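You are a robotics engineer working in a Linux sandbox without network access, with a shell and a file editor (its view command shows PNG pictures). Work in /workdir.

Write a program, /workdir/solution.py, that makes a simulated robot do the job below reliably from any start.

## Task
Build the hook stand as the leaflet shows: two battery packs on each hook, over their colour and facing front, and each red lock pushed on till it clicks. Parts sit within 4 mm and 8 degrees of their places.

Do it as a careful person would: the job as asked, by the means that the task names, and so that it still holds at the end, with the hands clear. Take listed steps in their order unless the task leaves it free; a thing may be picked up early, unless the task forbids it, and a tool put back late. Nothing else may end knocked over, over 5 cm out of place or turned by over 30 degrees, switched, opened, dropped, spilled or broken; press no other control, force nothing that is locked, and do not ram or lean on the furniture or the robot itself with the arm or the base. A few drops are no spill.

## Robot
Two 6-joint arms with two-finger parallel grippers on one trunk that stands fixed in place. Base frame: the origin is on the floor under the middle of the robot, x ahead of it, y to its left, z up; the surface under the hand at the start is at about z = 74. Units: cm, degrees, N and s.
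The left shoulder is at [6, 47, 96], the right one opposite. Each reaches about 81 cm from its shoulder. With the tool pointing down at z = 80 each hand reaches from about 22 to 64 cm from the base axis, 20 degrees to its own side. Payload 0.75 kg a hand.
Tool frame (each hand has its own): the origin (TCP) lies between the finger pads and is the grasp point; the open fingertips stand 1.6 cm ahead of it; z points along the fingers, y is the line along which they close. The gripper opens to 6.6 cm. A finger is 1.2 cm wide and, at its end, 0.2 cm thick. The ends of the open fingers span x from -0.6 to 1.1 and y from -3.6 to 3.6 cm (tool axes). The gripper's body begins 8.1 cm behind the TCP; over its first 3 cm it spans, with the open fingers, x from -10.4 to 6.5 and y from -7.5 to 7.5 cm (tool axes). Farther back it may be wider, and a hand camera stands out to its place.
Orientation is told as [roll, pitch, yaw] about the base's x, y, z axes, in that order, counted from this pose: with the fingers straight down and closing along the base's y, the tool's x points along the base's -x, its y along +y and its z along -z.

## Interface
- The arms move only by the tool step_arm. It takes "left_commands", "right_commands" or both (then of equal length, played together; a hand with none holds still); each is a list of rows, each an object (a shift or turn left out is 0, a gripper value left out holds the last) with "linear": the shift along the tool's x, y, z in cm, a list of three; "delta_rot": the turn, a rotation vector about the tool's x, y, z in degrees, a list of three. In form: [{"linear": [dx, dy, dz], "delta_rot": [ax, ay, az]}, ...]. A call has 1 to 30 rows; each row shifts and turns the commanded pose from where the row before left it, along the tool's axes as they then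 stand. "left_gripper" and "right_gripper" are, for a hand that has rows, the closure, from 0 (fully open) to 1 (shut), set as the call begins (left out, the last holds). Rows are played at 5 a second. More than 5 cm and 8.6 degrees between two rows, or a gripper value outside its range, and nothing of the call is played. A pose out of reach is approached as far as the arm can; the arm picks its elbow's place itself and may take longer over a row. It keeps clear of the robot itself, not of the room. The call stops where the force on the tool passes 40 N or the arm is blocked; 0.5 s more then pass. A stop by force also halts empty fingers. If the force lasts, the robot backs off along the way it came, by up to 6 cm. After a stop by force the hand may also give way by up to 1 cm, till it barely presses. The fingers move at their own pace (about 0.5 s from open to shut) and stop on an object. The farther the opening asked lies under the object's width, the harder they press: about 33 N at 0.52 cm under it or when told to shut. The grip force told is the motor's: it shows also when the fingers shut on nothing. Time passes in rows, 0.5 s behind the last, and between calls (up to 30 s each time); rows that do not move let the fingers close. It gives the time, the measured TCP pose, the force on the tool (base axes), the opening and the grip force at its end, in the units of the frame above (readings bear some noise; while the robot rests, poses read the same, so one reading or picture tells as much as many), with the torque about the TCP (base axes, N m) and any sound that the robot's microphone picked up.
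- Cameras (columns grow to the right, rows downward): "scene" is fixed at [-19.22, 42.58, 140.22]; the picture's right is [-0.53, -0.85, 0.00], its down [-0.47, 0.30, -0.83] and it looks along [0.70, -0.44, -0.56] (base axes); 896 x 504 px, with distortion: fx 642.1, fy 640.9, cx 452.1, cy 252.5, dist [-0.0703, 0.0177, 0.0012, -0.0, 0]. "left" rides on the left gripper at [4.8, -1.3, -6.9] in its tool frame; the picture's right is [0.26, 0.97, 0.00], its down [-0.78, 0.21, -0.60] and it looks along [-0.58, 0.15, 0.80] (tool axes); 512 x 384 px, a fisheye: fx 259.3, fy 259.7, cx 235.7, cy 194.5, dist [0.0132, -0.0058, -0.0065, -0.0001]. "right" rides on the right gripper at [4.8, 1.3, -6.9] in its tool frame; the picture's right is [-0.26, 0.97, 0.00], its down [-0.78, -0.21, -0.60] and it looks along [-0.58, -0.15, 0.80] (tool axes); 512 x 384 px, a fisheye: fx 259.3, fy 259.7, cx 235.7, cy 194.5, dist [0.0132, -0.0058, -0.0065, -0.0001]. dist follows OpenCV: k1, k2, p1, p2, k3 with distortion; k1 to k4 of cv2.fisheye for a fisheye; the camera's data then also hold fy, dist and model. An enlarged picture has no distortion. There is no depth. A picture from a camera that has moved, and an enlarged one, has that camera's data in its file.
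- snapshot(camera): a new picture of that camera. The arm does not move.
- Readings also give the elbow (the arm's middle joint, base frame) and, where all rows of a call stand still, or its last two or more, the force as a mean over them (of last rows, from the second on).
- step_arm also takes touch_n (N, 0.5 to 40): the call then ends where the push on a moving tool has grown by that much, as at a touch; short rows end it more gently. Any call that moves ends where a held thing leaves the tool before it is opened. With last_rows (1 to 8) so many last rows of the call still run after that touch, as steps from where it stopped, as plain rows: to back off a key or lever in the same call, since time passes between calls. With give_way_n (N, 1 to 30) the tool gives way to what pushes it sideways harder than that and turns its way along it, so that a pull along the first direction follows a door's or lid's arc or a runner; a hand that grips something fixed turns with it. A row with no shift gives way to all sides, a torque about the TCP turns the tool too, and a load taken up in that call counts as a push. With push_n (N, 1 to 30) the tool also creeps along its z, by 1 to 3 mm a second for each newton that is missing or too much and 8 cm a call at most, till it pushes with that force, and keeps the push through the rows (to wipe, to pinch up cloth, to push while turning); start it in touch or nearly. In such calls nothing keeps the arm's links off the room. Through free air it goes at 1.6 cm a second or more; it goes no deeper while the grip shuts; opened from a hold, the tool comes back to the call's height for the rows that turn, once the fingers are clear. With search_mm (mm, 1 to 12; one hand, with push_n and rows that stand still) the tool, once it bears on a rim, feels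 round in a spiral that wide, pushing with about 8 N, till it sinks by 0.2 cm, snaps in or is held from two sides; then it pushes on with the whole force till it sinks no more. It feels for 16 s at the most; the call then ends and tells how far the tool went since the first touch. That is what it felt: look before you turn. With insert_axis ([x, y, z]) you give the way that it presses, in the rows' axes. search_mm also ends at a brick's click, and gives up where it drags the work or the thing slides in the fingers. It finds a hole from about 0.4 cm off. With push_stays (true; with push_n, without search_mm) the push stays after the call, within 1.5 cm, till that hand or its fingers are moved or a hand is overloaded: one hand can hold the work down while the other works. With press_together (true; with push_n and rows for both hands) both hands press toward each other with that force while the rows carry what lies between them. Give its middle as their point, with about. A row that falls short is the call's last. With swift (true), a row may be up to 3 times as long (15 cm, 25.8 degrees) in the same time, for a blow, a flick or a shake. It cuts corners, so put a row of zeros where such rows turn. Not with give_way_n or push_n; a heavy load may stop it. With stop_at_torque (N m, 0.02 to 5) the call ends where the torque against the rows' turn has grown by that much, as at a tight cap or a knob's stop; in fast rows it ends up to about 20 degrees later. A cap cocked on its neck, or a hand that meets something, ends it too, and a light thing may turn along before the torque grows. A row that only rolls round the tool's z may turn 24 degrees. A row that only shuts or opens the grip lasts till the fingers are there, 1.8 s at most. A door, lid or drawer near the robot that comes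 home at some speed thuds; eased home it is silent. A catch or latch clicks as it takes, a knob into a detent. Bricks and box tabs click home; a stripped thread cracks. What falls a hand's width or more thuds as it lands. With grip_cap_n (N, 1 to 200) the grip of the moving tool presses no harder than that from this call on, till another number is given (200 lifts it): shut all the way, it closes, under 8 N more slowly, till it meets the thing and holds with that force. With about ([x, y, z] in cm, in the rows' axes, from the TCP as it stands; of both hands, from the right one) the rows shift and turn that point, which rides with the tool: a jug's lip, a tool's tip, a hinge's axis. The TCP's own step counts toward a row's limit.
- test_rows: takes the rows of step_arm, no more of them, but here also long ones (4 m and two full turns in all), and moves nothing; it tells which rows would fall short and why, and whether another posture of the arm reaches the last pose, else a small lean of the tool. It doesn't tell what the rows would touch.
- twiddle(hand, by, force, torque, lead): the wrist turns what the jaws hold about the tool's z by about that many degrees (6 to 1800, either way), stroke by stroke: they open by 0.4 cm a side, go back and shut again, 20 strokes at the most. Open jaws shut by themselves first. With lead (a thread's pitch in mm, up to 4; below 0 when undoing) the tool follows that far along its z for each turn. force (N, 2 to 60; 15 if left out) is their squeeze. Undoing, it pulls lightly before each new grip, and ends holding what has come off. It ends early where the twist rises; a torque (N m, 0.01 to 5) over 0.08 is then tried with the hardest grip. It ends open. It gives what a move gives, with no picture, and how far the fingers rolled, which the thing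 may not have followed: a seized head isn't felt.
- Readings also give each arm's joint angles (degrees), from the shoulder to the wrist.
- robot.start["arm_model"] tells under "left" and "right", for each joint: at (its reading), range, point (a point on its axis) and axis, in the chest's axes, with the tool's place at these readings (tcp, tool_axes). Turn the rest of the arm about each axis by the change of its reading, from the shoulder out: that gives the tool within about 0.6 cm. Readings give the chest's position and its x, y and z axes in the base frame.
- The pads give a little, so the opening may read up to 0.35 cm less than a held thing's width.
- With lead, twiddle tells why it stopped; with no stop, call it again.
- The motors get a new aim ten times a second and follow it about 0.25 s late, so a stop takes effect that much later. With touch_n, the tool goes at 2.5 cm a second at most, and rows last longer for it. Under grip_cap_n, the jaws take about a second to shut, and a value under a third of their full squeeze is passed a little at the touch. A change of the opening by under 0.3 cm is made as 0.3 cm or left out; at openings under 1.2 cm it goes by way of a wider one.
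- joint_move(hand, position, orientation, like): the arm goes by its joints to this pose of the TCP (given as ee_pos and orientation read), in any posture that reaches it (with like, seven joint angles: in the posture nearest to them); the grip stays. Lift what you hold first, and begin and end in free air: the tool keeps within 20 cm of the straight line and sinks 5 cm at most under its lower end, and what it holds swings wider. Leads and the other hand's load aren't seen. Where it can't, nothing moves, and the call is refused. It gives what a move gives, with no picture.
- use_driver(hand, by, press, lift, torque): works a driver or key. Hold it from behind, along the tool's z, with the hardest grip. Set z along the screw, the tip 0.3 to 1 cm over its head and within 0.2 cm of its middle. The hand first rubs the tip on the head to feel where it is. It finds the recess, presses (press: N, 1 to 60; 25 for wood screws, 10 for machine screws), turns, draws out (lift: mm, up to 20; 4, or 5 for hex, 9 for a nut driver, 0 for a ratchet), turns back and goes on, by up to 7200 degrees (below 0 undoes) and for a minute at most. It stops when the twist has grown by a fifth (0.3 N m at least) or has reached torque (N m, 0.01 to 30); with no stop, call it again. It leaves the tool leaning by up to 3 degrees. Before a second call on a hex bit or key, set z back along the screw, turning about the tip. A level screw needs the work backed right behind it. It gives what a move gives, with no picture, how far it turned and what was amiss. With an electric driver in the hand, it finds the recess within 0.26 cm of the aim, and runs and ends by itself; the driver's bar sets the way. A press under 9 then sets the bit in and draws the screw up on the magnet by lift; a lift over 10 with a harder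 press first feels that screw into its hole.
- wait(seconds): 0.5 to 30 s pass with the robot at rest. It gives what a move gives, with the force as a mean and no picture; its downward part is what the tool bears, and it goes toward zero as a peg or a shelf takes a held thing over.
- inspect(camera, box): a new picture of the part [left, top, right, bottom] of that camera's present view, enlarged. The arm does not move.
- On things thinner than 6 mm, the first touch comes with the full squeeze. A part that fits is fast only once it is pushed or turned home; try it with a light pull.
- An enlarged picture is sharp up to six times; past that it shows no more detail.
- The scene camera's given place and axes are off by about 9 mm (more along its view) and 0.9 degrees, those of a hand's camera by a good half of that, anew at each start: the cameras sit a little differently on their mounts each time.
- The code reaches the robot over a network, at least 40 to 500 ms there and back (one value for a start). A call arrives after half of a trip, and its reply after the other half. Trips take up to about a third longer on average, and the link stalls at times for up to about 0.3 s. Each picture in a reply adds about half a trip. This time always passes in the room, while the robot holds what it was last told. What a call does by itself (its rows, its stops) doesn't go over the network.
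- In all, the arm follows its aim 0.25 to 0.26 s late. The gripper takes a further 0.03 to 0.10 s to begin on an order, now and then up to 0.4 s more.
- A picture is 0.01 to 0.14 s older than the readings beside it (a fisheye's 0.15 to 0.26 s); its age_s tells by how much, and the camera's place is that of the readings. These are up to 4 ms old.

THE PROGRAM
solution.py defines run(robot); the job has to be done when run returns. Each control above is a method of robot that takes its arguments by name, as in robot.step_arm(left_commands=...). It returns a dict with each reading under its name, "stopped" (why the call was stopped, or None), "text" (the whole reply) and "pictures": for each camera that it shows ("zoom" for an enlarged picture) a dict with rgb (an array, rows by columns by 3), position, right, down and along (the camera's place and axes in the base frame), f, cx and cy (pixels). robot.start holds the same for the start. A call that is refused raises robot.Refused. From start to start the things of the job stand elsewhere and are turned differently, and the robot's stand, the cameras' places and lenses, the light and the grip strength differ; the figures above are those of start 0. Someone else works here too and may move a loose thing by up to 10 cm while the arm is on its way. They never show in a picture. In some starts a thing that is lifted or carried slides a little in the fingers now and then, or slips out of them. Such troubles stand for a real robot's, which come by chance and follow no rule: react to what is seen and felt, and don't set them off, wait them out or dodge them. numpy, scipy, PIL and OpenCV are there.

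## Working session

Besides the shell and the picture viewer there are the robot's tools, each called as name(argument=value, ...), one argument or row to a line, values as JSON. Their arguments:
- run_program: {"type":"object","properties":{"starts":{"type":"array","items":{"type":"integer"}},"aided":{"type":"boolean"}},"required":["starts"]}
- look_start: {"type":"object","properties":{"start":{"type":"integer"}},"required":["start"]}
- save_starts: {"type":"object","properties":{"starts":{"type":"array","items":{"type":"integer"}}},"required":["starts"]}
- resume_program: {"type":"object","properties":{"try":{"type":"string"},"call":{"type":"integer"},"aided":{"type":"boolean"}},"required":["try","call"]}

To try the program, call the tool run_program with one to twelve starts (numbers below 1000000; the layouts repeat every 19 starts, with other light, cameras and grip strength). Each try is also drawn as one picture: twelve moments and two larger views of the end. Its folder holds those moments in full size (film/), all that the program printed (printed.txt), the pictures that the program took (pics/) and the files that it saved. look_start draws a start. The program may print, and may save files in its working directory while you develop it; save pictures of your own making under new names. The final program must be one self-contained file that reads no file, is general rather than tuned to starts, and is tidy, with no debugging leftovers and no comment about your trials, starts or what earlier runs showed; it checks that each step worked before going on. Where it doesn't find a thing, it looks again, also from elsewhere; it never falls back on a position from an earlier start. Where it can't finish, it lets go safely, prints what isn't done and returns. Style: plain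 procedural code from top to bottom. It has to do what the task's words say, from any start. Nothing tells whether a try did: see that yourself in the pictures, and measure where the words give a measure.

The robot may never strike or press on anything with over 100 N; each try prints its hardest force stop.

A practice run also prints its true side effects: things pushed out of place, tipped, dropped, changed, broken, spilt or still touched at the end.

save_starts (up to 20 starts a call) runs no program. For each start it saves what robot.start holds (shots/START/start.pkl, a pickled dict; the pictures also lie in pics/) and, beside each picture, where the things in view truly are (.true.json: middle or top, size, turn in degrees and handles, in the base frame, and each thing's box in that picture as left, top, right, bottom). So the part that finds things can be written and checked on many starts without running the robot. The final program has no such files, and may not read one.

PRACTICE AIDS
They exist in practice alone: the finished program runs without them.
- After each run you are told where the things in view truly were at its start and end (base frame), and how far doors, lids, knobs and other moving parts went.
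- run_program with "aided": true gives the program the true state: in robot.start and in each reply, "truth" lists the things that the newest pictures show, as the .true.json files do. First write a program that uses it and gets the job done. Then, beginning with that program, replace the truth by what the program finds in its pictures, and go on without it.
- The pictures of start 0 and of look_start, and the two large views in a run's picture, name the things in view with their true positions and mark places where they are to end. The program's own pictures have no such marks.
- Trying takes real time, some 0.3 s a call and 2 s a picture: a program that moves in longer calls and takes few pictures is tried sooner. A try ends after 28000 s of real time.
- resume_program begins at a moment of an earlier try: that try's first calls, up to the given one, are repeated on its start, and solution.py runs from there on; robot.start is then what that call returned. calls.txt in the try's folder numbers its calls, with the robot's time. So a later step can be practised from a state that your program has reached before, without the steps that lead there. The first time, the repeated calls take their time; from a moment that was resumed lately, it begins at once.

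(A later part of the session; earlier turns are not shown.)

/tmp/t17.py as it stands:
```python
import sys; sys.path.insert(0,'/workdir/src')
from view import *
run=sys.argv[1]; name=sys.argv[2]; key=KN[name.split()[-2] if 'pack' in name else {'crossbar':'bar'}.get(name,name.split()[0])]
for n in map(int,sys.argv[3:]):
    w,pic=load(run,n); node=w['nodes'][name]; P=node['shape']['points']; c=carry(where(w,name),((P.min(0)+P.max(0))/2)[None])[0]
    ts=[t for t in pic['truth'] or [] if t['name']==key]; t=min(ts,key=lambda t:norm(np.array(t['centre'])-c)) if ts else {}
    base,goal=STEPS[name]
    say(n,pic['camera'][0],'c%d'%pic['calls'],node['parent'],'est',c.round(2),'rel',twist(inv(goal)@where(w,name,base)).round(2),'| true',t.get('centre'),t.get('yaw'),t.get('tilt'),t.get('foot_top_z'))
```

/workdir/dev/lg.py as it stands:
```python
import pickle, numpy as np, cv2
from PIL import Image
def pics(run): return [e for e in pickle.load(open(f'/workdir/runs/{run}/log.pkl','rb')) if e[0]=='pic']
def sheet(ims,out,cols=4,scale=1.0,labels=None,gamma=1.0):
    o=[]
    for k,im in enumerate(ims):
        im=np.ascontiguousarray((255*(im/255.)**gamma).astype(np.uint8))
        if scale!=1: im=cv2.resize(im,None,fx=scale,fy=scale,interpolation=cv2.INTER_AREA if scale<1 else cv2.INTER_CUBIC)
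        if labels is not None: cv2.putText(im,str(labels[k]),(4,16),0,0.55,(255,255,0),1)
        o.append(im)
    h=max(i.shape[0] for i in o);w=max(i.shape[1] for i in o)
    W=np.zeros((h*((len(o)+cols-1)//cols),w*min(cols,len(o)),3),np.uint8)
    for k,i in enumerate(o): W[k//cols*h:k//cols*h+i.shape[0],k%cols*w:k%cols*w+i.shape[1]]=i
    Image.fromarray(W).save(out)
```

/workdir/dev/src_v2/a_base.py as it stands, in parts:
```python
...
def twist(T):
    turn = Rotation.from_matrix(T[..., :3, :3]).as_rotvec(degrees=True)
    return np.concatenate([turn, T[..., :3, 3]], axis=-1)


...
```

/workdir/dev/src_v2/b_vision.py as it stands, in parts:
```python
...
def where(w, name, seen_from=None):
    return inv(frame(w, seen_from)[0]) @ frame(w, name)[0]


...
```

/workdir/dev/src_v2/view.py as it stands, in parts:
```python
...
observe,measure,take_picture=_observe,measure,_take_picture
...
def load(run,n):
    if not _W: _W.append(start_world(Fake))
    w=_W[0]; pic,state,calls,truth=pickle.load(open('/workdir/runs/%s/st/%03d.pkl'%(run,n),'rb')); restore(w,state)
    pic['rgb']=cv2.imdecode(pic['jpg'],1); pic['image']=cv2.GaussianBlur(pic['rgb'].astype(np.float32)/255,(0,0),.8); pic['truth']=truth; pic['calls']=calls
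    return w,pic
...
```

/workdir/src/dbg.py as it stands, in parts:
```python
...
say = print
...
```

```bash
cd /workdir/runs; grep -h -A9 "click plan" 023_start48/log.txt 023_start39/log.txt | grep -E "click|push" | cut -c1-170 | head -70
```

```text
click plan 4.1 lock 1 l pt[-0.1,0,0] z[0.6,0,-0.8] y[0,1,0] dy 27 hold [-10.   0.   1.] [ 0.5  0.5 -0.7]
   push 8.0 [-6.17 -0.68 -1.93] [0.04 0.02 0.02] [ 2.21  2.59 20.39] [ 0.06  0.09 -0.08]
   push 10.5 [-9.23 -0.62 -1.63] [0.12 0.07 0.09] [ 2.85  3.56 19.77] [ 0.06  0.1  -0.1 ]
   push 13.0 [-11.55  -1.12  -0.11] [0.14 0.06 0.13] [ 2.65  3.55 20.3 ] [ 0.07  0.09 -0.1 ]
   push 15.5 [-13.1   -0.58  -0.54] [0.16 0.04 0.17] [ 2.86  3.67 20.5 ] [ 0.07  0.09 -0.1 ]
   push 18.0 [-12.67  -1.62  -2.71] [0.25 0.03 0.21] [ 2.05  2.42 20.6 ] [ 0.08  0.09 -0.1 ]
clicked [-0.71  0.8   0.04  0.07  0.03  0.06] [-0.05  0.1   0.01 -0.48  0.03  0.  ]
click plan 2.2 lock 2 l pt[-0.1,0,0] z[0.4,0,-0.9] y[0,1,0] dy 34 hold [-10.  -0.   1.] [ 0.5  0.5 -0.7]
   push 8.0 [-4.54 -2.58 -1.44] [ 0.08 -0.02  0.01] [-1.73 -3.36 23.16] [ 0.08  0.06 -0.1 ]
   push 10.5 [-7.8  -2.29 -0.94] [0.13 0.01 0.06] [-1.4  -2.01 22.33] [ 0.09  0.06 -0.1 ]
   push 13.0 [-9.72 -0.65 -1.83] [0.15 0.04 0.1 ] [-1.2  -2.08 22.44] [ 0.1   0.06 -0.1 ]
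   push 15.5 [-10.82  -2.19  -1.03] [0.17 0.05 0.16] [-0.43 -1.39 21.63] [ 0.1   0.05 -0.09]
   push 18.0 [-13.93  -0.87  -1.46] [0.21 0.05 0.21] [ 0.08 -0.79 21.57] [ 0.12  0.05 -0.09]
   push 20.5 [-14.15  -1.41  -3.16] [0.29 0.08 0.35] [-0.26 -0.57 21.66] [ 0.12  0.06 -0.09]
clicked [-0.46  1.08  0.55  0.07 -0.02  0.07] [-0.05  0.1  -0.09 -0.42  0.06  0.  ]
click plan 1.6 lock 3 l pt[-0.1,0,0] z[0.4,0,-0.9] y[0,1,0] dy 41 hold [-10.  -6.   1.] [ 0.7  0.3 -0.7]
   push 8.0 [-6.42 -0.24 -1.38] [0.09 0.01 0.08] [-0.3  -0.09 21.95] [ 0.01  0.07 -0.04]
   push 10.5 [-8.53 -1.28 -0.81] [ 0.17 -0.05  0.34] [-0.54 -0.31 21.94] [ 0.02  0.06 -0.04]
   push 13.0 [-9.64 -1.9  -0.84] [ 0.18 -0.06  0.35] [-0.54 -0.04 22.13] [ 0.02  0.05 -0.04]
   push 15.5 [-14.14   1.66  -2.23] [ 0.22 -0.    0.61] [-0.27  0.2  21.92] [ 0.03  0.05 -0.05]
   push 18.0 [-12.61  -2.63  -1.96] [ 0.32 -0.04  0.66] [-0.29 -0.16 22.4 ] [ 0.03  0.04 -0.05]
clicked [-0.2   1.09  0.79  0.04 -0.06  0.19] [-0.04  0.1  -0.1  -0.36  0.08  0.01]
click plan 1.5 lock 4 r pt[-0.1,0,0] z[0.2,0.4,-0.9] y[0,0.9,0.4] dy 46 hold [-10. -12.   1.] [ 0.6 -0.3 -0.7]
   push 8.0 [-4.68  2.94 -0.91] [ 0.04 -0.18 -0.03] [ 2.86 -3.4  20.06] [ 0.03  0.01 -0.01]
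   push 10.5 [-8.61  0.65 -1.61] [ 0.05 -0.22  0.09] [ 3.13 -3.4  20.1 ] [ 0.03  0.01 -0.01]
   push 13.0 [-6.11  5.01  0.36] [ 0.09 -0.15  0.17] [ 3.7  -4.11 19.28] [ 0.04  0.02 -0.01]
   push 15.5 [-12.91   0.54  -0.8 ] [ 0.11 -0.22  0.2 ] [ 4.48 -4.73 19.04] [ 0.04  0.02 -0.02]
   push 18.0 [-14.96  -0.16  -1.95] [ 0.13 -0.3   0.35] [ 4.01 -4.19 19.28] [ 0.05  0.02 -0.02]
   push 20.5 [-13.61   3.82  -1.33] [ 0.23 -0.29  0.39] [ 4.61 -4.88 18.71] [ 0.06  0.02 -0.02]
clicked [ 0.51  1.65  0.83  0.02 -0.22  0.3 ] [-0.04  0.11 -0.04 -0.31  0.03  0.01]
click plan 3.1 lock 1 l pt[-0.1,0,0] z[0.6,0,-0.8] y[0,1,0] dy 26 hold [-10.   3.   1.] [ 0.5  0.5 -0.7]
   push 8.0 [-7.11 -0.02 -1.02] [ 0.11 -0.03  0.05] [ 0.74  0.43 21.82] [ 0.04 -0.01 -0.03]
   push 10.5 [-11.26   0.17  -0.65] [ 0.15 -0.01  0.1 ] [ 1.86  2.3  21.69] [ 0.07 -0.01 -0.04]
   push 13.0 [-12.29  -0.36  -1.04] [ 0.16 -0.02  0.14] [-0.13 -1.61 22.78] [ 0.09 -0.01 -0.03]
   push 15.5 [-12.89  -0.77  -1.12] [ 0.18 -0.02  0.18] [ 0.53 -0.44 21.34] [ 0.09 -0.02 -0.03]
   push 18.0 [-13.34  -0.9   -2.07] [0.28 0.07 0.23] [ 0.93  0.12 21.1 ] [ 0.1  -0.02 -0.02]
clicked [-0.54  0.11  0.28 -0.   -0.07  0.14] [-0.    0.02 -0.05 -0.46  0.01  0.  ]
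click plan 1.9 lock 2 l pt[-0.1,0,0] z[0.4,0,-0.9] y[0,1,0] dy 33 hold [-10.  -0.   1.] [ 0.7  0.3 -0.7]
   push 8.0 [-5.   -1.48 -1.34] [0.07 0.07 0.03] [-1.17 -0.05 23.75] [ 0.03  0.02 -0.03]
   push 10.5 [-7.73 -1.09 -1.52] [0.09 0.04 0.05] [-0.76  0.   23.84] [ 0.04  0.03 -0.03]
   push 13.0 [-9.56 -0.83 -1.25] [0.12 0.05 0.09] [-0.36  0.18 22.86] [ 0.07  0.06 -0.03]
   push 15.5 [-12.22   0.16  -1.48] [0.16 0.12 0.16] [ 0.15  0.84 23.02] [ 0.08  0.06 -0.03]
   push 18.0 [-13.84  -0.04  -0.94] [0.2  0.12 0.2 ] [ 0.54  1.06 22.66] [ 0.09  0.06 -0.03]
clicked [-0.18  0.47  0.69  0.06 -0.07  0.09] [-0.01  0.02 -0.08 -0.41  0.04  0.  ]
click plan 1.0 lock 3 l pt[-0.1,0,0] z[0.2,0,-1] y[0,1,0] dy 41 hold [-10.  -6.   1.] [ 0.7  0.  -0.7]
   push 8.0 [-7.35  0.7  -1.75] [0.09 0.09 0.1 ] [-0.76 -1.87 21.39] [ 0.01 -0.16 -0.04]
   push 10.5 [-8.2  -2.   -0.54] [0.13 0.06 0.28] [-0.7  -1.57 21.67] [ 0.01 -0.16 -0.04]
   push 13.0 [-12.33   1.59  -1.55] [0.16 0.07 0.38] [-0.63 -1.85 21.83] [ 0.   -0.15 -0.04]
   push 15.5 [-13.71   1.07  -1.81] [0.18 0.09 0.44] [-0.51 -1.4  21.67] [-0.01 -0.14 -0.04]
   push 18.0 [-13.09  -2.06  -1.49] [0.3  0.09 0.58] [-0.45 -1.36 21.87] [-0.01 -0.13 -0.04]
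clicked [-0.07  1.92 -0.07 -0.04  0.05  0.44] [-0.06  0.04 -0.06 -0.36  0.04  0.  ]
SETBACK the lock 3 has not clicked [c978 p486 1184s cpu169] [5.08, 0.0]
click plan 1.6 lock 4 r pt[-0.1,0,0] z[0.4,0,-0.9] y[0,1,0] dy 46 hold [-10.  -9.   1.] [ 0.7 -0.3 -0.7]
   push 8.0 [-6.9  -0.5  -1.83] [0.14 0.01 0.26] [-0.88  0.8  20.17] [ 0.05 -0.03 -0.03]
   push 10.5 [-11.14  -3.44  -2.83] [0.19 0.03 0.68] [-0.58  0.82 20.52] [ 0.05 -0.04 -0.03]
   push 13.0 [-11.14  -0.15  -1.65] [0.23 0.04 0.69] [-0.46  0.79 20.55] [ 0.05 -0.04 -0.03]
   push 15.5 [-15.1   -2.94  -2.38] [0.29 0.04 0.74] [-0.72  0.74 20.53] [ 0.05 -0.04 -0.04]
   push 18.0 [-18.91  -4.42  -3.32] [0.36 0.05 0.94] [-0.79  0.37 20.41] [ 0.05 -0.04 -0.04]
   push 20.5 [-19.51  -3.34  -2.93] [0.39 0.04 0.94] [-0.29  0.75 20.74] [ 0.05 -0.04 -0.04]
   push 23.0 [-18.08   2.78  -1.06] [0.42 0.07 0.97] [-0.41  0.61 20.34] [ 0.05 -0.04 -0.04]
click plan 1.6 lock 4 r pt[-0.1,0,0] z[0.2,0.4,-0.9] y[0,0.9,0.4] dy 46 hold [-10. -12.   1.] [ 0.7 -0.3 -0.7]
```

```bash
cd /workdir/runs; grep -n -E "crossbar" 023_start47/log.txt | head -24 | cut -c1-200; cat ../src/view.py | head -40
```

```text
2:search crossbar [c28 p10 38s cpu6]
4:   identify crossbar 0.7 0.65 1.0 0.72 ev 0.14 [  0.44 -23.44   1.34  10.84 -10.2    0.23]
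7:   identify crossbar 4.7 0.96 4.7 0.96 ev 0.83 [   1.33    0.35 -178.56   10.47   -9.37   -0.63]
8:found crossbar on kit at [61.77 -9.27 75.67] x [-1. -0. -0.] z [-0.  0.  1.] ('err', array([0.47, 0.13, 0.17]), -89.0, 0) [c46 p20 69s cpu17]
9:plan crossbar inf NONE  [c46 p20 69s cpu17]
10:plan crossbar 4.6 r pt[0,8.3,2] z[0,-0.3,-1] y[1,0,0] width 6.60 DARING 1.5 [c46 p20 70s cpu18]
11:plan crossbar 1.7 r pt[0,8.3,2] z[0,-0.4,-0.9] y[1,0,0] width 0.96 DARING 1.5 [c61 p27 87s cpu20]
12:   jump crossbar p28 [-22.96  -0.53  -0.04   0.05  -1.54  -3.06] 0.87
13:   jump crossbar p31 [-20.24  -0.14  -0.42   0.08  -1.35  -2.68] 0.91
14:   jump crossbar p34 [-20.49  -0.71   0.25   0.03  -1.45  -2.75] 0.93
15:   jump crossbar p37 [-20.17   0.92   0.21  -0.07  -1.48  -2.69] 0.90
18:SETBACK the crossbar is not where it was thought to be [c90 p42 130s cpu26] [6.6, 0.99]
19:== setback crossbar [c90 p42 130s cpu26]
20:search crossbar [c94 p43 141s cpu27]
22:   identify crossbar 6.6 0.88 6.6 0.88 ev 0.85 [-86.73 -99.77  52.58 -11.07 -42.5   22.17]
23:found crossbar on right at [ 38.71 -42.49  96.  ] x [-0.1  1.   0. ] z [-0.8 -0.1 -0.5] ('err', array([0.21, 0.01, 0.  ]), -171.0, 123) [c103 p49 160s cpu35]
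24:plan crossbar 5.9 r pt[0,-8.3,2] z[0,0.9,0.3] y[1,0,0] > l pt[0,0,1.4] z[0,-0.5,-0.9] y[1,0,0] @[31,-10,83] width 0.99 DARING 1.5 [c103 p49 161s cpu35]
25:plan crossbar 1.2 l pt[0,0,1.4] z[0,-0.5,-0.9] y[1,0,0] width 0.96 [c123 p58 191s cpu39]
29:== crossbar [c152 p76 218s cpu42]
52:search crossbar [c303 p156 404s cpu76]
54:   identify crossbar 6.1 0.91 6.1 0.91 ev 0.88 [-4.14 -1.29 -2.06 -0.93 -0.91 15.74]
55:found crossbar on kit at [50.32 -0.86 91.86] x [ 1. -0.  0.] z [-0.   0.1  1. ] ('err', array([ 0.52, -0.06, -0.14]), -92.0, 4) [c309 p160 415s cpu80]
"""view.py run pic... : overlays of the model (before the fit: cyan, after: magenta)"""
import sys; sys.path.insert(0,'/workdir/dev')
from lg import sheet
for f in ('a_base','b_vision','c_motion','d_job','e_steps','f_fit','g_search','h_run','dbg'): exec(open('/workdir/src/%s.py'%f).read())
observe,measure,take_picture=_observe,measure,_take_picture
class Fake:
    start=pickle.load(open('/workdir/shots/0/start.pkl','rb'))
_W=[]
def load(run,n):
    if not _W: _W.append(start_world(Fake))
    w=_W[0]; pic,state,calls,truth=pickle.load(open('/workdir/runs/%s/st/%03d.pkl'%(run,n),'rb')); restore(w,state)
    pic['rgb']=cv2.imdecode(pic['jpg'],1); pic['image']=cv2.GaussianBlur(pic['rgb'].astype(np.float32)/255,(0,0),.8); pic['truth']=truth; pic['calls']=calls
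    return w,pic
def overlay(w,pic,im,col,z=1):
    B=thing_bodies(w)+arm_bodies(w,'left')+arm_bodies(w,'right'); sc=scenery(B); cam=where(w,pic['camera'])
    for b in thing_bodies(w):
        o=outline(pic,cam,sc,b,7/z)
        if o:
            for p in np.round((project(pic,o[0])+.5)*z-.5).astype(int): cv2.circle(im,tuple(map(int,p)),1,col,-1)
def picture_of(run,n,mode='fit',z=1):
    w,pic=load(run,n); im=np.ascontiguousarray(cv2.resize((255*(pic['rgb']/255.)**.65).astype(np.uint8),None,fx=z,fy=z,interpolation=cv2.INTER_CUBIC))
    if mode in('both','pre'): overlay(w,pic,im,(0,255,255),z)
    if mode in('both','fit'): observe(w,[pic]); print(n,'; '.join(DBG['log'])); DBG['log'].clear(); overlay(w,pic,im,(255,0,255),z)
    return im
if __name__=='__main__':
    run,mode,scale,cols=sys.argv[1],sys.argv[2],float(sys.argv[3]),int(sys.argv[4]); N=list(map(int,sys.argv[5:]))
    sheet([picture_of(run,n,mode,max(scale,1)) for n in N],'/tmp/a.png',cols,min(scale,1),labels=N)
def hit(w,pic,node,px,axis,val):
    M=where(w,pic['camera'],node); d=M[:3,:3]@np.r_[(np.array(px,float)-pic['centre'])/pic['f'],1]; o=M[:3,3]
    return (o+d*(val-o[axis])/d[axis]).round(2)
def scatter(series,xr,yr,title='',S=(260,220)):
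    im=np.full((S[1],S[0],3),255,np.uint8); f=lambda x,y:(int((x-xr[0])/(xr[1]-xr[0])*(S[0]-10)+5),int((yr[1]-y)/(yr[1]-yr[0])*(S[1]-10)+5))
    for v in np.linspace(*yr,9): cv2.line(im,f(xr[0],v),f(xr[1],v),(150,150,150) if abs(v)<1e-9 else (225,225,225))
    cv2.line(im,f(0,yr[0]),f(0,yr[1]),(150,150,150))
    for x,y,c in series: cv2.circle(im,f(np.clip(x,*xr),np.clip(y,*yr)),2,c,-1)
    cv2.putText(im,title,(6,16),0,.45,(0,0,0)); return im
```

```bash
cd /workdir; cat > /tmp/t23.py <<'E'
import sys; sys.path.insert(0,'/workdir/src')
from view import *
run='023_start47'
ns=[28,29,30]
pics=[load(run,n)[1] for n in ns]
w,_=load(run,ns[-1])
name='crossbar'
say(twist(where(w,name,'right')), np.sqrt(np.diag(w['P'])[w['nodes'][name]['slot']]))
say(twist(where(w,name,'stand')))
r=measure(w,pics,[name],suspect=True)
say({k:v for k,v in r.items() if k!='information'})
say(np.diag(r['information']))
say(twist(where(w,name,'right')));say(twist(where(w,name,'stand')))
E
python /tmp/t23.py; python /tmp/t17.py 023_start47 crossbar 27 28 31 34 37 40
```

```text
[115.53 115.05  23.25   7.12  -0.07   6.42] [2.22 1.06 0.81 0.13 0.25 0.34]
[-0.43  0.1   0.05 -0.03  0.16 18.59]
   jump crossbar p28 [-22.9   -0.5   -0.09   0.05  -1.61  -3.08] 0.88
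{'twist': array([[-22.9 ,  -0.5 ,  -0.09,   0.05,  -1.61,  -3.08],
       [-23.  ,  -0.49,  -0.25,  -0.03,  -1.73,  -3.08],
       [-22.95,  -0.48,  -0.1 ,   0.03,  -1.63,  -3.09]]), 'pull': array([   -41.65,     42.78,   -222.12,   1532.52,    -79.81,   -364.11,  -1204.3 ,    -88.25,      8.98,   -342.04,   -244.36, -14423.85,      0.  ,      0.  ,      0.  ,      0.  ,      0.  ,
            0.  ]), 'surprise': np.float64(9.66124571006806), 'points': 174, 'support': np.float64(0.881415287456995), 'jumped': True}
[   3.55    6.78   93.02 5079.09    8.86  200.14   51.94    0.3     6.2   117.9   578.52 4508.37    0.      0.      0.      0.      0.      0.  ]
[101.41 100.96  41.75   4.53  -0.06   8.69]
[-22.78  -0.11  -0.07  -0.02  -1.42  15.52]
27 s c61 right est [62.05 -9.43 78.59] rel [  19.15   -0.09 -178.27   11.69   -9.47  -12.27] | true [61.8, -9.6, 77.6] -90.0 14 [74.0, 81.1]
28 r c64 right est [50.75  0.29 94.95] rel [-0.43  0.1   0.05 -0.03  0.16  4.04] | true [50.4, -0.8, 91.9] -90.0 23 [84.1, 99.6]
31 r c69 right est [50.69  0.02 94.49] rel [ 0.17  0.08  0.21 -0.1  -0.1   3.6 ] | true [50.3, -1.0, 91.8] -90.0 20 [84.8, 98.7]
34 r c74 right est [50.81  0.13 93.36] rel [0.09 0.03 0.03 0.02 0.02 2.48] | true [50.3, -0.9, 90.6] -90.0 20 [83.6, 97.6]
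37 r c81 right est [50.82  0.1  92.06] rel [-0.21  0.18 -0.13  0.02 -0.02  1.18] | true [50.3, -1.0, 89.3] -90.0 20 [82.3, 96.4]
40 r c87 right est [51.44 -0.73 94.57] rel [-0.21 -0.43 -0.57  0.66 -0.83  3.7 ] | true [50.8, -3.4, 89.5] -90.0 40 [77.9, 101.1]
```

```bash
cd /workdir/runs; for d in 02[0-3]_start*; do echo "$d: $(grep -E 'plan crossbar|jump crossbar' $d/log.txt | grep -v NONE | head -4 | cut -c1-110 | tr '\n' '|')"; done; python /tmp/t22.py 020 022 023 | tail -30
```

```text
020_start21: plan crossbar 6.5 r pt[0,-7.4,1.4] z[0,0.5,-0.9] y[1,0,0] > l pt[0,0,1.6] z[1,-0.3,0] y[0,0,1] @[46,-8,85] wid|plan crossbar 6.5 r pt[0,-7.4,1.4] z[0,0.5,-0.9] y[1,0,0] > l pt[0,0,1.6] z[1,-0.3,0] y[0,0,1] @[46,-8,85] wid|plan crossbar 1.5 l pt[0,0,1.6] z[1,-0.3,0] y[0,0,1] width 3.03 [c63 p25 76s cpu8]|
020_start24: plan crossbar 6.5 r pt[0,-7.4,1.4] z[0,0.5,-0.9] y[1,0,0] > l pt[0,0,1.6] z[1,-0.3,0] y[0,0,1] @[38,-3,87] wid|plan crossbar 6.5 r pt[0,-7.4,1.4] z[0,0.5,-0.9] y[1,0,0] > l pt[0,0,1.6] z[1,-0.3,0] y[0,0,1] @[35,-3,86] wid|plan crossbar 1.5 l pt[0,0,1.6] z[1,-0.3,0] y[0,0,1] width 3.04 [c61 p25 81s cpu7]|
020_start30: plan crossbar 0.4 r pt[0,0,1.4] z[0,0.5,-0.9] y[1,0,0] width 6.59 [c27 p9 34s cpu4]|plan crossbar 0.0 r pt[0,0,1.4] z[0,0.5,-0.9] y[1,0,0] width 0.94 [c42 p16 54s cpu8]|
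020_start33: plan crossbar 0.2 r pt[0,0,1.4] z[0,-0.3,-1] y[1,0,0] width 6.61 [c27 p9 37s cpu5]|plan crossbar 0.1 r pt[0,0,1.4] z[0,-0.3,-1] y[1,0,0] width 0.93 [c42 p16 52s cpu6]|
020_start34: plan crossbar 1.5 l pt[0,0,1.4] z[0,-0.5,-0.9] y[1,0,0] width 6.58 [c27 p9 34s cpu5]|plan crossbar 0.0 l pt[0,0,1.4] z[0,-0.5,-0.9] y[1,0,0] width 0.95 [c43 p16 49s cpu6]|
020_start36: plan crossbar 0.9 r pt[0,0,1.4] z[0,0.5,-0.9] y[1,0,0] width 6.61 [c27 p9 35s cpu5]|plan crossbar 0.7 r pt[0,0,1.4] z[0,0.5,-0.9] y[1,0,0] width 0.95 [c42 p16 49s cpu6]|
021_start20: 
021_start22: 
021_start27: 
021_start28: 
021_start32: 
021_start37: 
022_start20: 
022_start22: 
022_start24: plan crossbar 6.5 r pt[0,-7.4,1.4] z[0,0.5,-0.9] y[1,0,0] > l pt[0,0,1.6] z[1,-0.3,0] y[0,0,1] @[35,-4,84] wid|plan crossbar 6.5 r pt[0,-7.4,1.4] z[0,0.5,-0.9] y[1,0,0] > l pt[0,0,1.6] z[1,-0.3,0] y[0,0,1] @[35,-4,84] wid|plan crossbar 1.5 l pt[0,0,1.6] z[1,-0.3,0] y[0,0,1] width 3.04 [c69 p30 107s cpu12]|
022_start27: plan crossbar 3.0 r pt[0,0,1.6] z[-1,-0.3,0] y[0,0,1] width 6.60 [c34 p14 48s cpu8]|plan crossbar 1.5 r pt[0,0,1.6] z[-1,-0.3,0] y[0,0,1] width 3.04 [c49 p21 67s cpu9]|
022_start32: plan crossbar 2.5 l pt[0,0,1.6] z[1,-0.3,0] y[0,0,1] width 6.58 [c35 p14 47s cpu8]|plan crossbar 1.7 l pt[0,0,1.6] z[1,-0.3,0] y[0,0,1] width 3.05 [c50 p21 64s cpu9]|
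022_start37: 
023_start39: plan crossbar 2.7 l pt[0,7.4,1.4] z[0,-0.3,-1] y[1,0,0] width 6.60 [c34 p14 55s cpu15]|plan crossbar 1.6 l pt[0,7.4,1.4] z[0,-0.3,-1] y[1,0,0] width 0.95 [c49 p21 72s cpu16]|
023_start41: plan crossbar 2.2 r pt[0,7.4,1.4] z[0,-0.7,-0.7] y[1,0,0] width 6.58 [c34 p14 57s cpu13]|plan crossbar 1.7 r pt[0,7.4,1.4] z[0,-0.7,-0.7] y[1,0,0] width 0.95 [c49 p21 76s cpu15]|
023_start46: plan crossbar 4.1 r pt[0,0,1.6] z[1,0.3,0] y[0,0,1] width 6.56 [c34 p14 56s cpu16]|plan crossbar 2.1 r pt[0,0,1.6] z[1,0.3,0] y[0,0,1] width 3.13 [c49 p21 73s cpu17]|   jump crossbar p22 [ -0.02 -10.55   0.29   0.11  -0.06   0.1 ] 0.88|
023_start47: plan crossbar 4.6 r pt[0,8.3,2] z[0,-0.3,-1] y[1,0,0] width 6.60 DARING 1.5 [c46 p20 70s cpu18]|plan crossbar 1.7 r pt[0,8.3,2] z[0,-0.4,-0.9] y[1,0,0] width 0.96 DARING 1.5 [c61 p27 87s cpu20]|   jump crossbar p28 [-22.96  -0.53  -0.04   0.05  -1.54  -3.06] 0.87|   jump crossbar p31 [-20.24  -0.14  -0.42   0.08  -1.35  -2.68] 0.91|
023_start48: plan crossbar 3.2 l pt[0,-7.4,1.4] z[0,0.7,-0.7] y[1,0,0] width 6.58 [c34 p14 51s cpu11]|plan crossbar 1.7 l pt[0,-7.4,1.4] z[0,0.7,-0.7] y[1,0,0] width 0.94 [c49 p21 67s cpu12]|
023_start56: plan crossbar 7.7 r pt[0,7.4,1.4] z[0,-0.5,-0.9] y[1,0,0] > l pt[0,0,1.6] z[-1,0.3,0] y[0,0,1] @[51,-3,85] wid|plan crossbar 7.7 r pt[0,7.4,1.4] z[0,-0.5,-0.9] y[1,0,0] > l pt[0,0,1.6] z[-1,0.3,0] y[0,0,1] @[51,-3,85] wid|plan crossbar 2.6 l pt[0,0,1.6] z[-1,0.3,0] y[0,0,1] width 3.06 [c69 p30 97s cpu18]|
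bar 15 entries [ 0 11  3  1] placed [ 0 15]
   020_start24 crossbar l pt[0,0,1.6] z[1,-0.3,0] y[0,0,1] E [[-0.01, -0.1, 0.6], [0.03, -0.12, 0.62], [-0.15, -0.0, -0.17]] P [[-0.74, 0.02, -0.08, 0.3]]
   022_start24 crossbar l pt[0,0,1.6] z[1,-0.3,0] y[0,0,1] E [[0.05, -0.19, 0.7], [-0.06, -0.03, -0.09]] P [[-0.09, -0.01, -0.08, 0.05]]
   023_start41 crossbar r pt[0,7.4,1.4] z[0,-0.7,-0.7] y[1,0,0] E [[-0.04, -0.09, 0.23], [-0.03, -0.05, 0.03]] P [[0.03, 0.03, 0.05, -0.03]]
   023_start47 crossbar l pt[0,0,1.4] z[0,-0.5,-0.9] y[1,0,0] E [[0.06, -0.44, 2.69], [-0.02, 0.02, -0.19]] P [[-0.02, 0.01, 0.01, 0.0]]
hook 59 entries [ 0 52  5  2] placed [ 0 57  1  1]
   020_start24 hook 2 r pt[-5.8,0,-1.5] z[0.9,0.3,-0.4] y[0,0.7,0.7] E [[0.0, -0.15, 1.48], [-0.07, -0.06, -0.07]] P [[-0.63, -0.06, -0.01, 0.02]]
   020_start34 hook 1 r pt[-7.4,0,-1.4] z[0.6,0.6,-0.6] y[0,0.7,0.7] E [[-0.11, -0.26, 1.1], [-0.02, -0.09, -0.01]] P [[-0.42, 0.0, 0.05, 0.02]]
   020_start34 hook 3 r pt[-2.6,0,-1.5] z[0.6,0,-0.8] y[0,1,0] E [[0.02, 0.21, 0.53], [-0.05, -0.08, 0.06]] P [[-0.2, -0.03, -0.09, -0.01]]
   022_start24 hook 2 r pt[-7.4,0,-1.4] z[0.5,0.6,-0.6] y[0,0.7,0.7] E [[-0.0, 0.22, 0.59], [-0.14, -0.15, 1.12], [-0.07, 0.04, -0.02]] P [[-0.02, 0.0, -0.02, 0.07]]
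   023_start47 hook 3 r pt[-2.6,0,-1.5] z[0.4,0,-0.9] y[0,1,0] E [[-0.03, 0.08, 0.38]] P [[-7.31, -0.24, 0.11, 1.22], [-4.41, -0.13, 0.15, 1.02], [-2.88, -0.07, 0.16, 0.8]]
   023_start48 hook 2 r pt[-7.4,0,-1.4] z[0.6,0.6,-0.6] y[0,0.7,0.7] E [[-0.05, -0.03, -0.86], [-0.0, 0.13, -0.04]] P [[-0.19, 0.01, 0.07, 0.04]]
   023_start56 hook 3 r pt[-7.4,0,-1.4] z[0.6,0.3,-0.7] y[0,0.9,0.4] E [[-0.01, 0.06, 0.43], [-0.05, -0.03, 0.04]] P [[-0.41, -0.02, 0.06, 0.04]]
   023_start56 hook 4 l pt[-7.4,0,-1.4] z[0.9,-0.5,0] y[0,0,1] E [[0.48, 0.13, 1.4], [-0.06, -0.01, 1.56], [-0.02, 0.03, -0.18]] P [[-1.04, -0.06, -0.08, 0.77], [-0.28, -0.02, -0.04, 0.06]]
pack 107 entries [  0 107] placed [  0 106   1]
   023_start41 orange pack 2 l pt[0,0,3.4] z[0.7,0,-0.7] y[0,1,0] E [[-0.04, -0.11, -0.03]] P 2
lock 27 entries [ 0 22  2  2  0  0  1] placed [ 0 20  4  3]
   020_start21 lock 1 r pt[-0.1,0,0] z[0.6,0.6,-0.6] y[0,0.7,0.7] E [[-0.2, -0.06, 0.09], [-0.22, 0.14, -0.03]] P [[-0.15, -0.08, -0.07, 0.02], [-0.09, -0.06, -0.04, 0.03]]
   020_start24 lock 1 l pt[0,0,0] z[0,-1,0] y[1,0,0] E [[0.13, -0.04, 0.01], [0.04, -0.01, -0.05], [-0.96, -0.05, -0.11], [-0.95, -0.14, -0.13], [-0.94, -0.15, -0.12], [-0.98, -0.29, -0.11]] P [[-0.14, -0.07, 0.03, 0.01], [0.21, -0.06, 0.11, -0.02]]
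   020_start30 lock 1 r pt[-0.1,0,0] z[0.2,0,-1] y[0,1,0] E [[-0.12, -0.01, 0.02]] P [[0.46, -0.12, -0.05, 0.06], [-0.23, -0.1, 0.02, 0.01]]
   020_start34 lock 2 r pt[-0.1,0,0] z[0.2,0.4,-0.9] y[0,0.9,0.4] E [[-0.1, 0.06, 0.06], [0.16, -0.05, 0.05], [0.16, -0.08, 0.07]] P [[0.43, -0.07, -0.02, -0.02], [0.42, -0.06, 0.05, 0.1], [0.3, -0.06, 0.06, 0.07]]
   020_start36 lock 2 r pt[-0.1,0,0] z[0.2,0.4,-0.9] y[0,0.9,0.4] E [[0.01, -0.04, -0.0], [-0.2, 0.08, -0.01], [0.05, -0.05, 0.02]] P [[0.3, -0.07, 0.04, 0.05], [-0.01, -0.07, 0.04, -0.0], [0.13, -0.07, 0.01, 0.05]]
   022_start32 lock 1 r pt[-0.1,0,0] z[0.6,0,-0.8] y[0,1,0] E [[-0.49, 0.28, 0.1], [0.1, -0.06, 0.15]] P [[0.18, -0.09, -0.02, 0.09]]
   023_start41 lock 1 r pt[-0.1,0,0] z[0.6,0,-0.8] y[0,1,0] E [[-0.31, 0.12, -0.02]] P [[-0.07, -0.67, 0.27, -0.01], [-0.8, -0.65, -0.08, -0.04], [0.17, -0.11, -0.01, 0.02]]
   023_start48 lock 3 r pt[-0.1,0,0] z[0.6,0,-0.8] y[0,1,0] E [[-0.33, 0.14, 0.02]] P [[0.09, -0.64, 0.22, 0.04], [0.08, -0.05, -0.01, 0.02]]
[-0.35 -0.24 -0.21 -0.19 -0.18 -0.18 -0.17 -0.1  -0.1  -0.1  -0.1  -0.1  -0.08 -0.08 -0.07 -0.07 -0.06 -0.05 -0.05 -0.04 -0.04 -0.04 -0.04 -0.03 -0.03 -0.03 -0.02 -0.02 -0.02 -0.01 -0.01 -0.01 -0.01
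  0.01  0.01  0.01  0.02  0.03  0.04  0.04  0.06  0.06  0.06  0.07  0.07  0.07  0.09  0.09  0.11  0.11  0.11  0.11  0.11  0.13  0.17  0.19  0.3   0.3   0.38]
```

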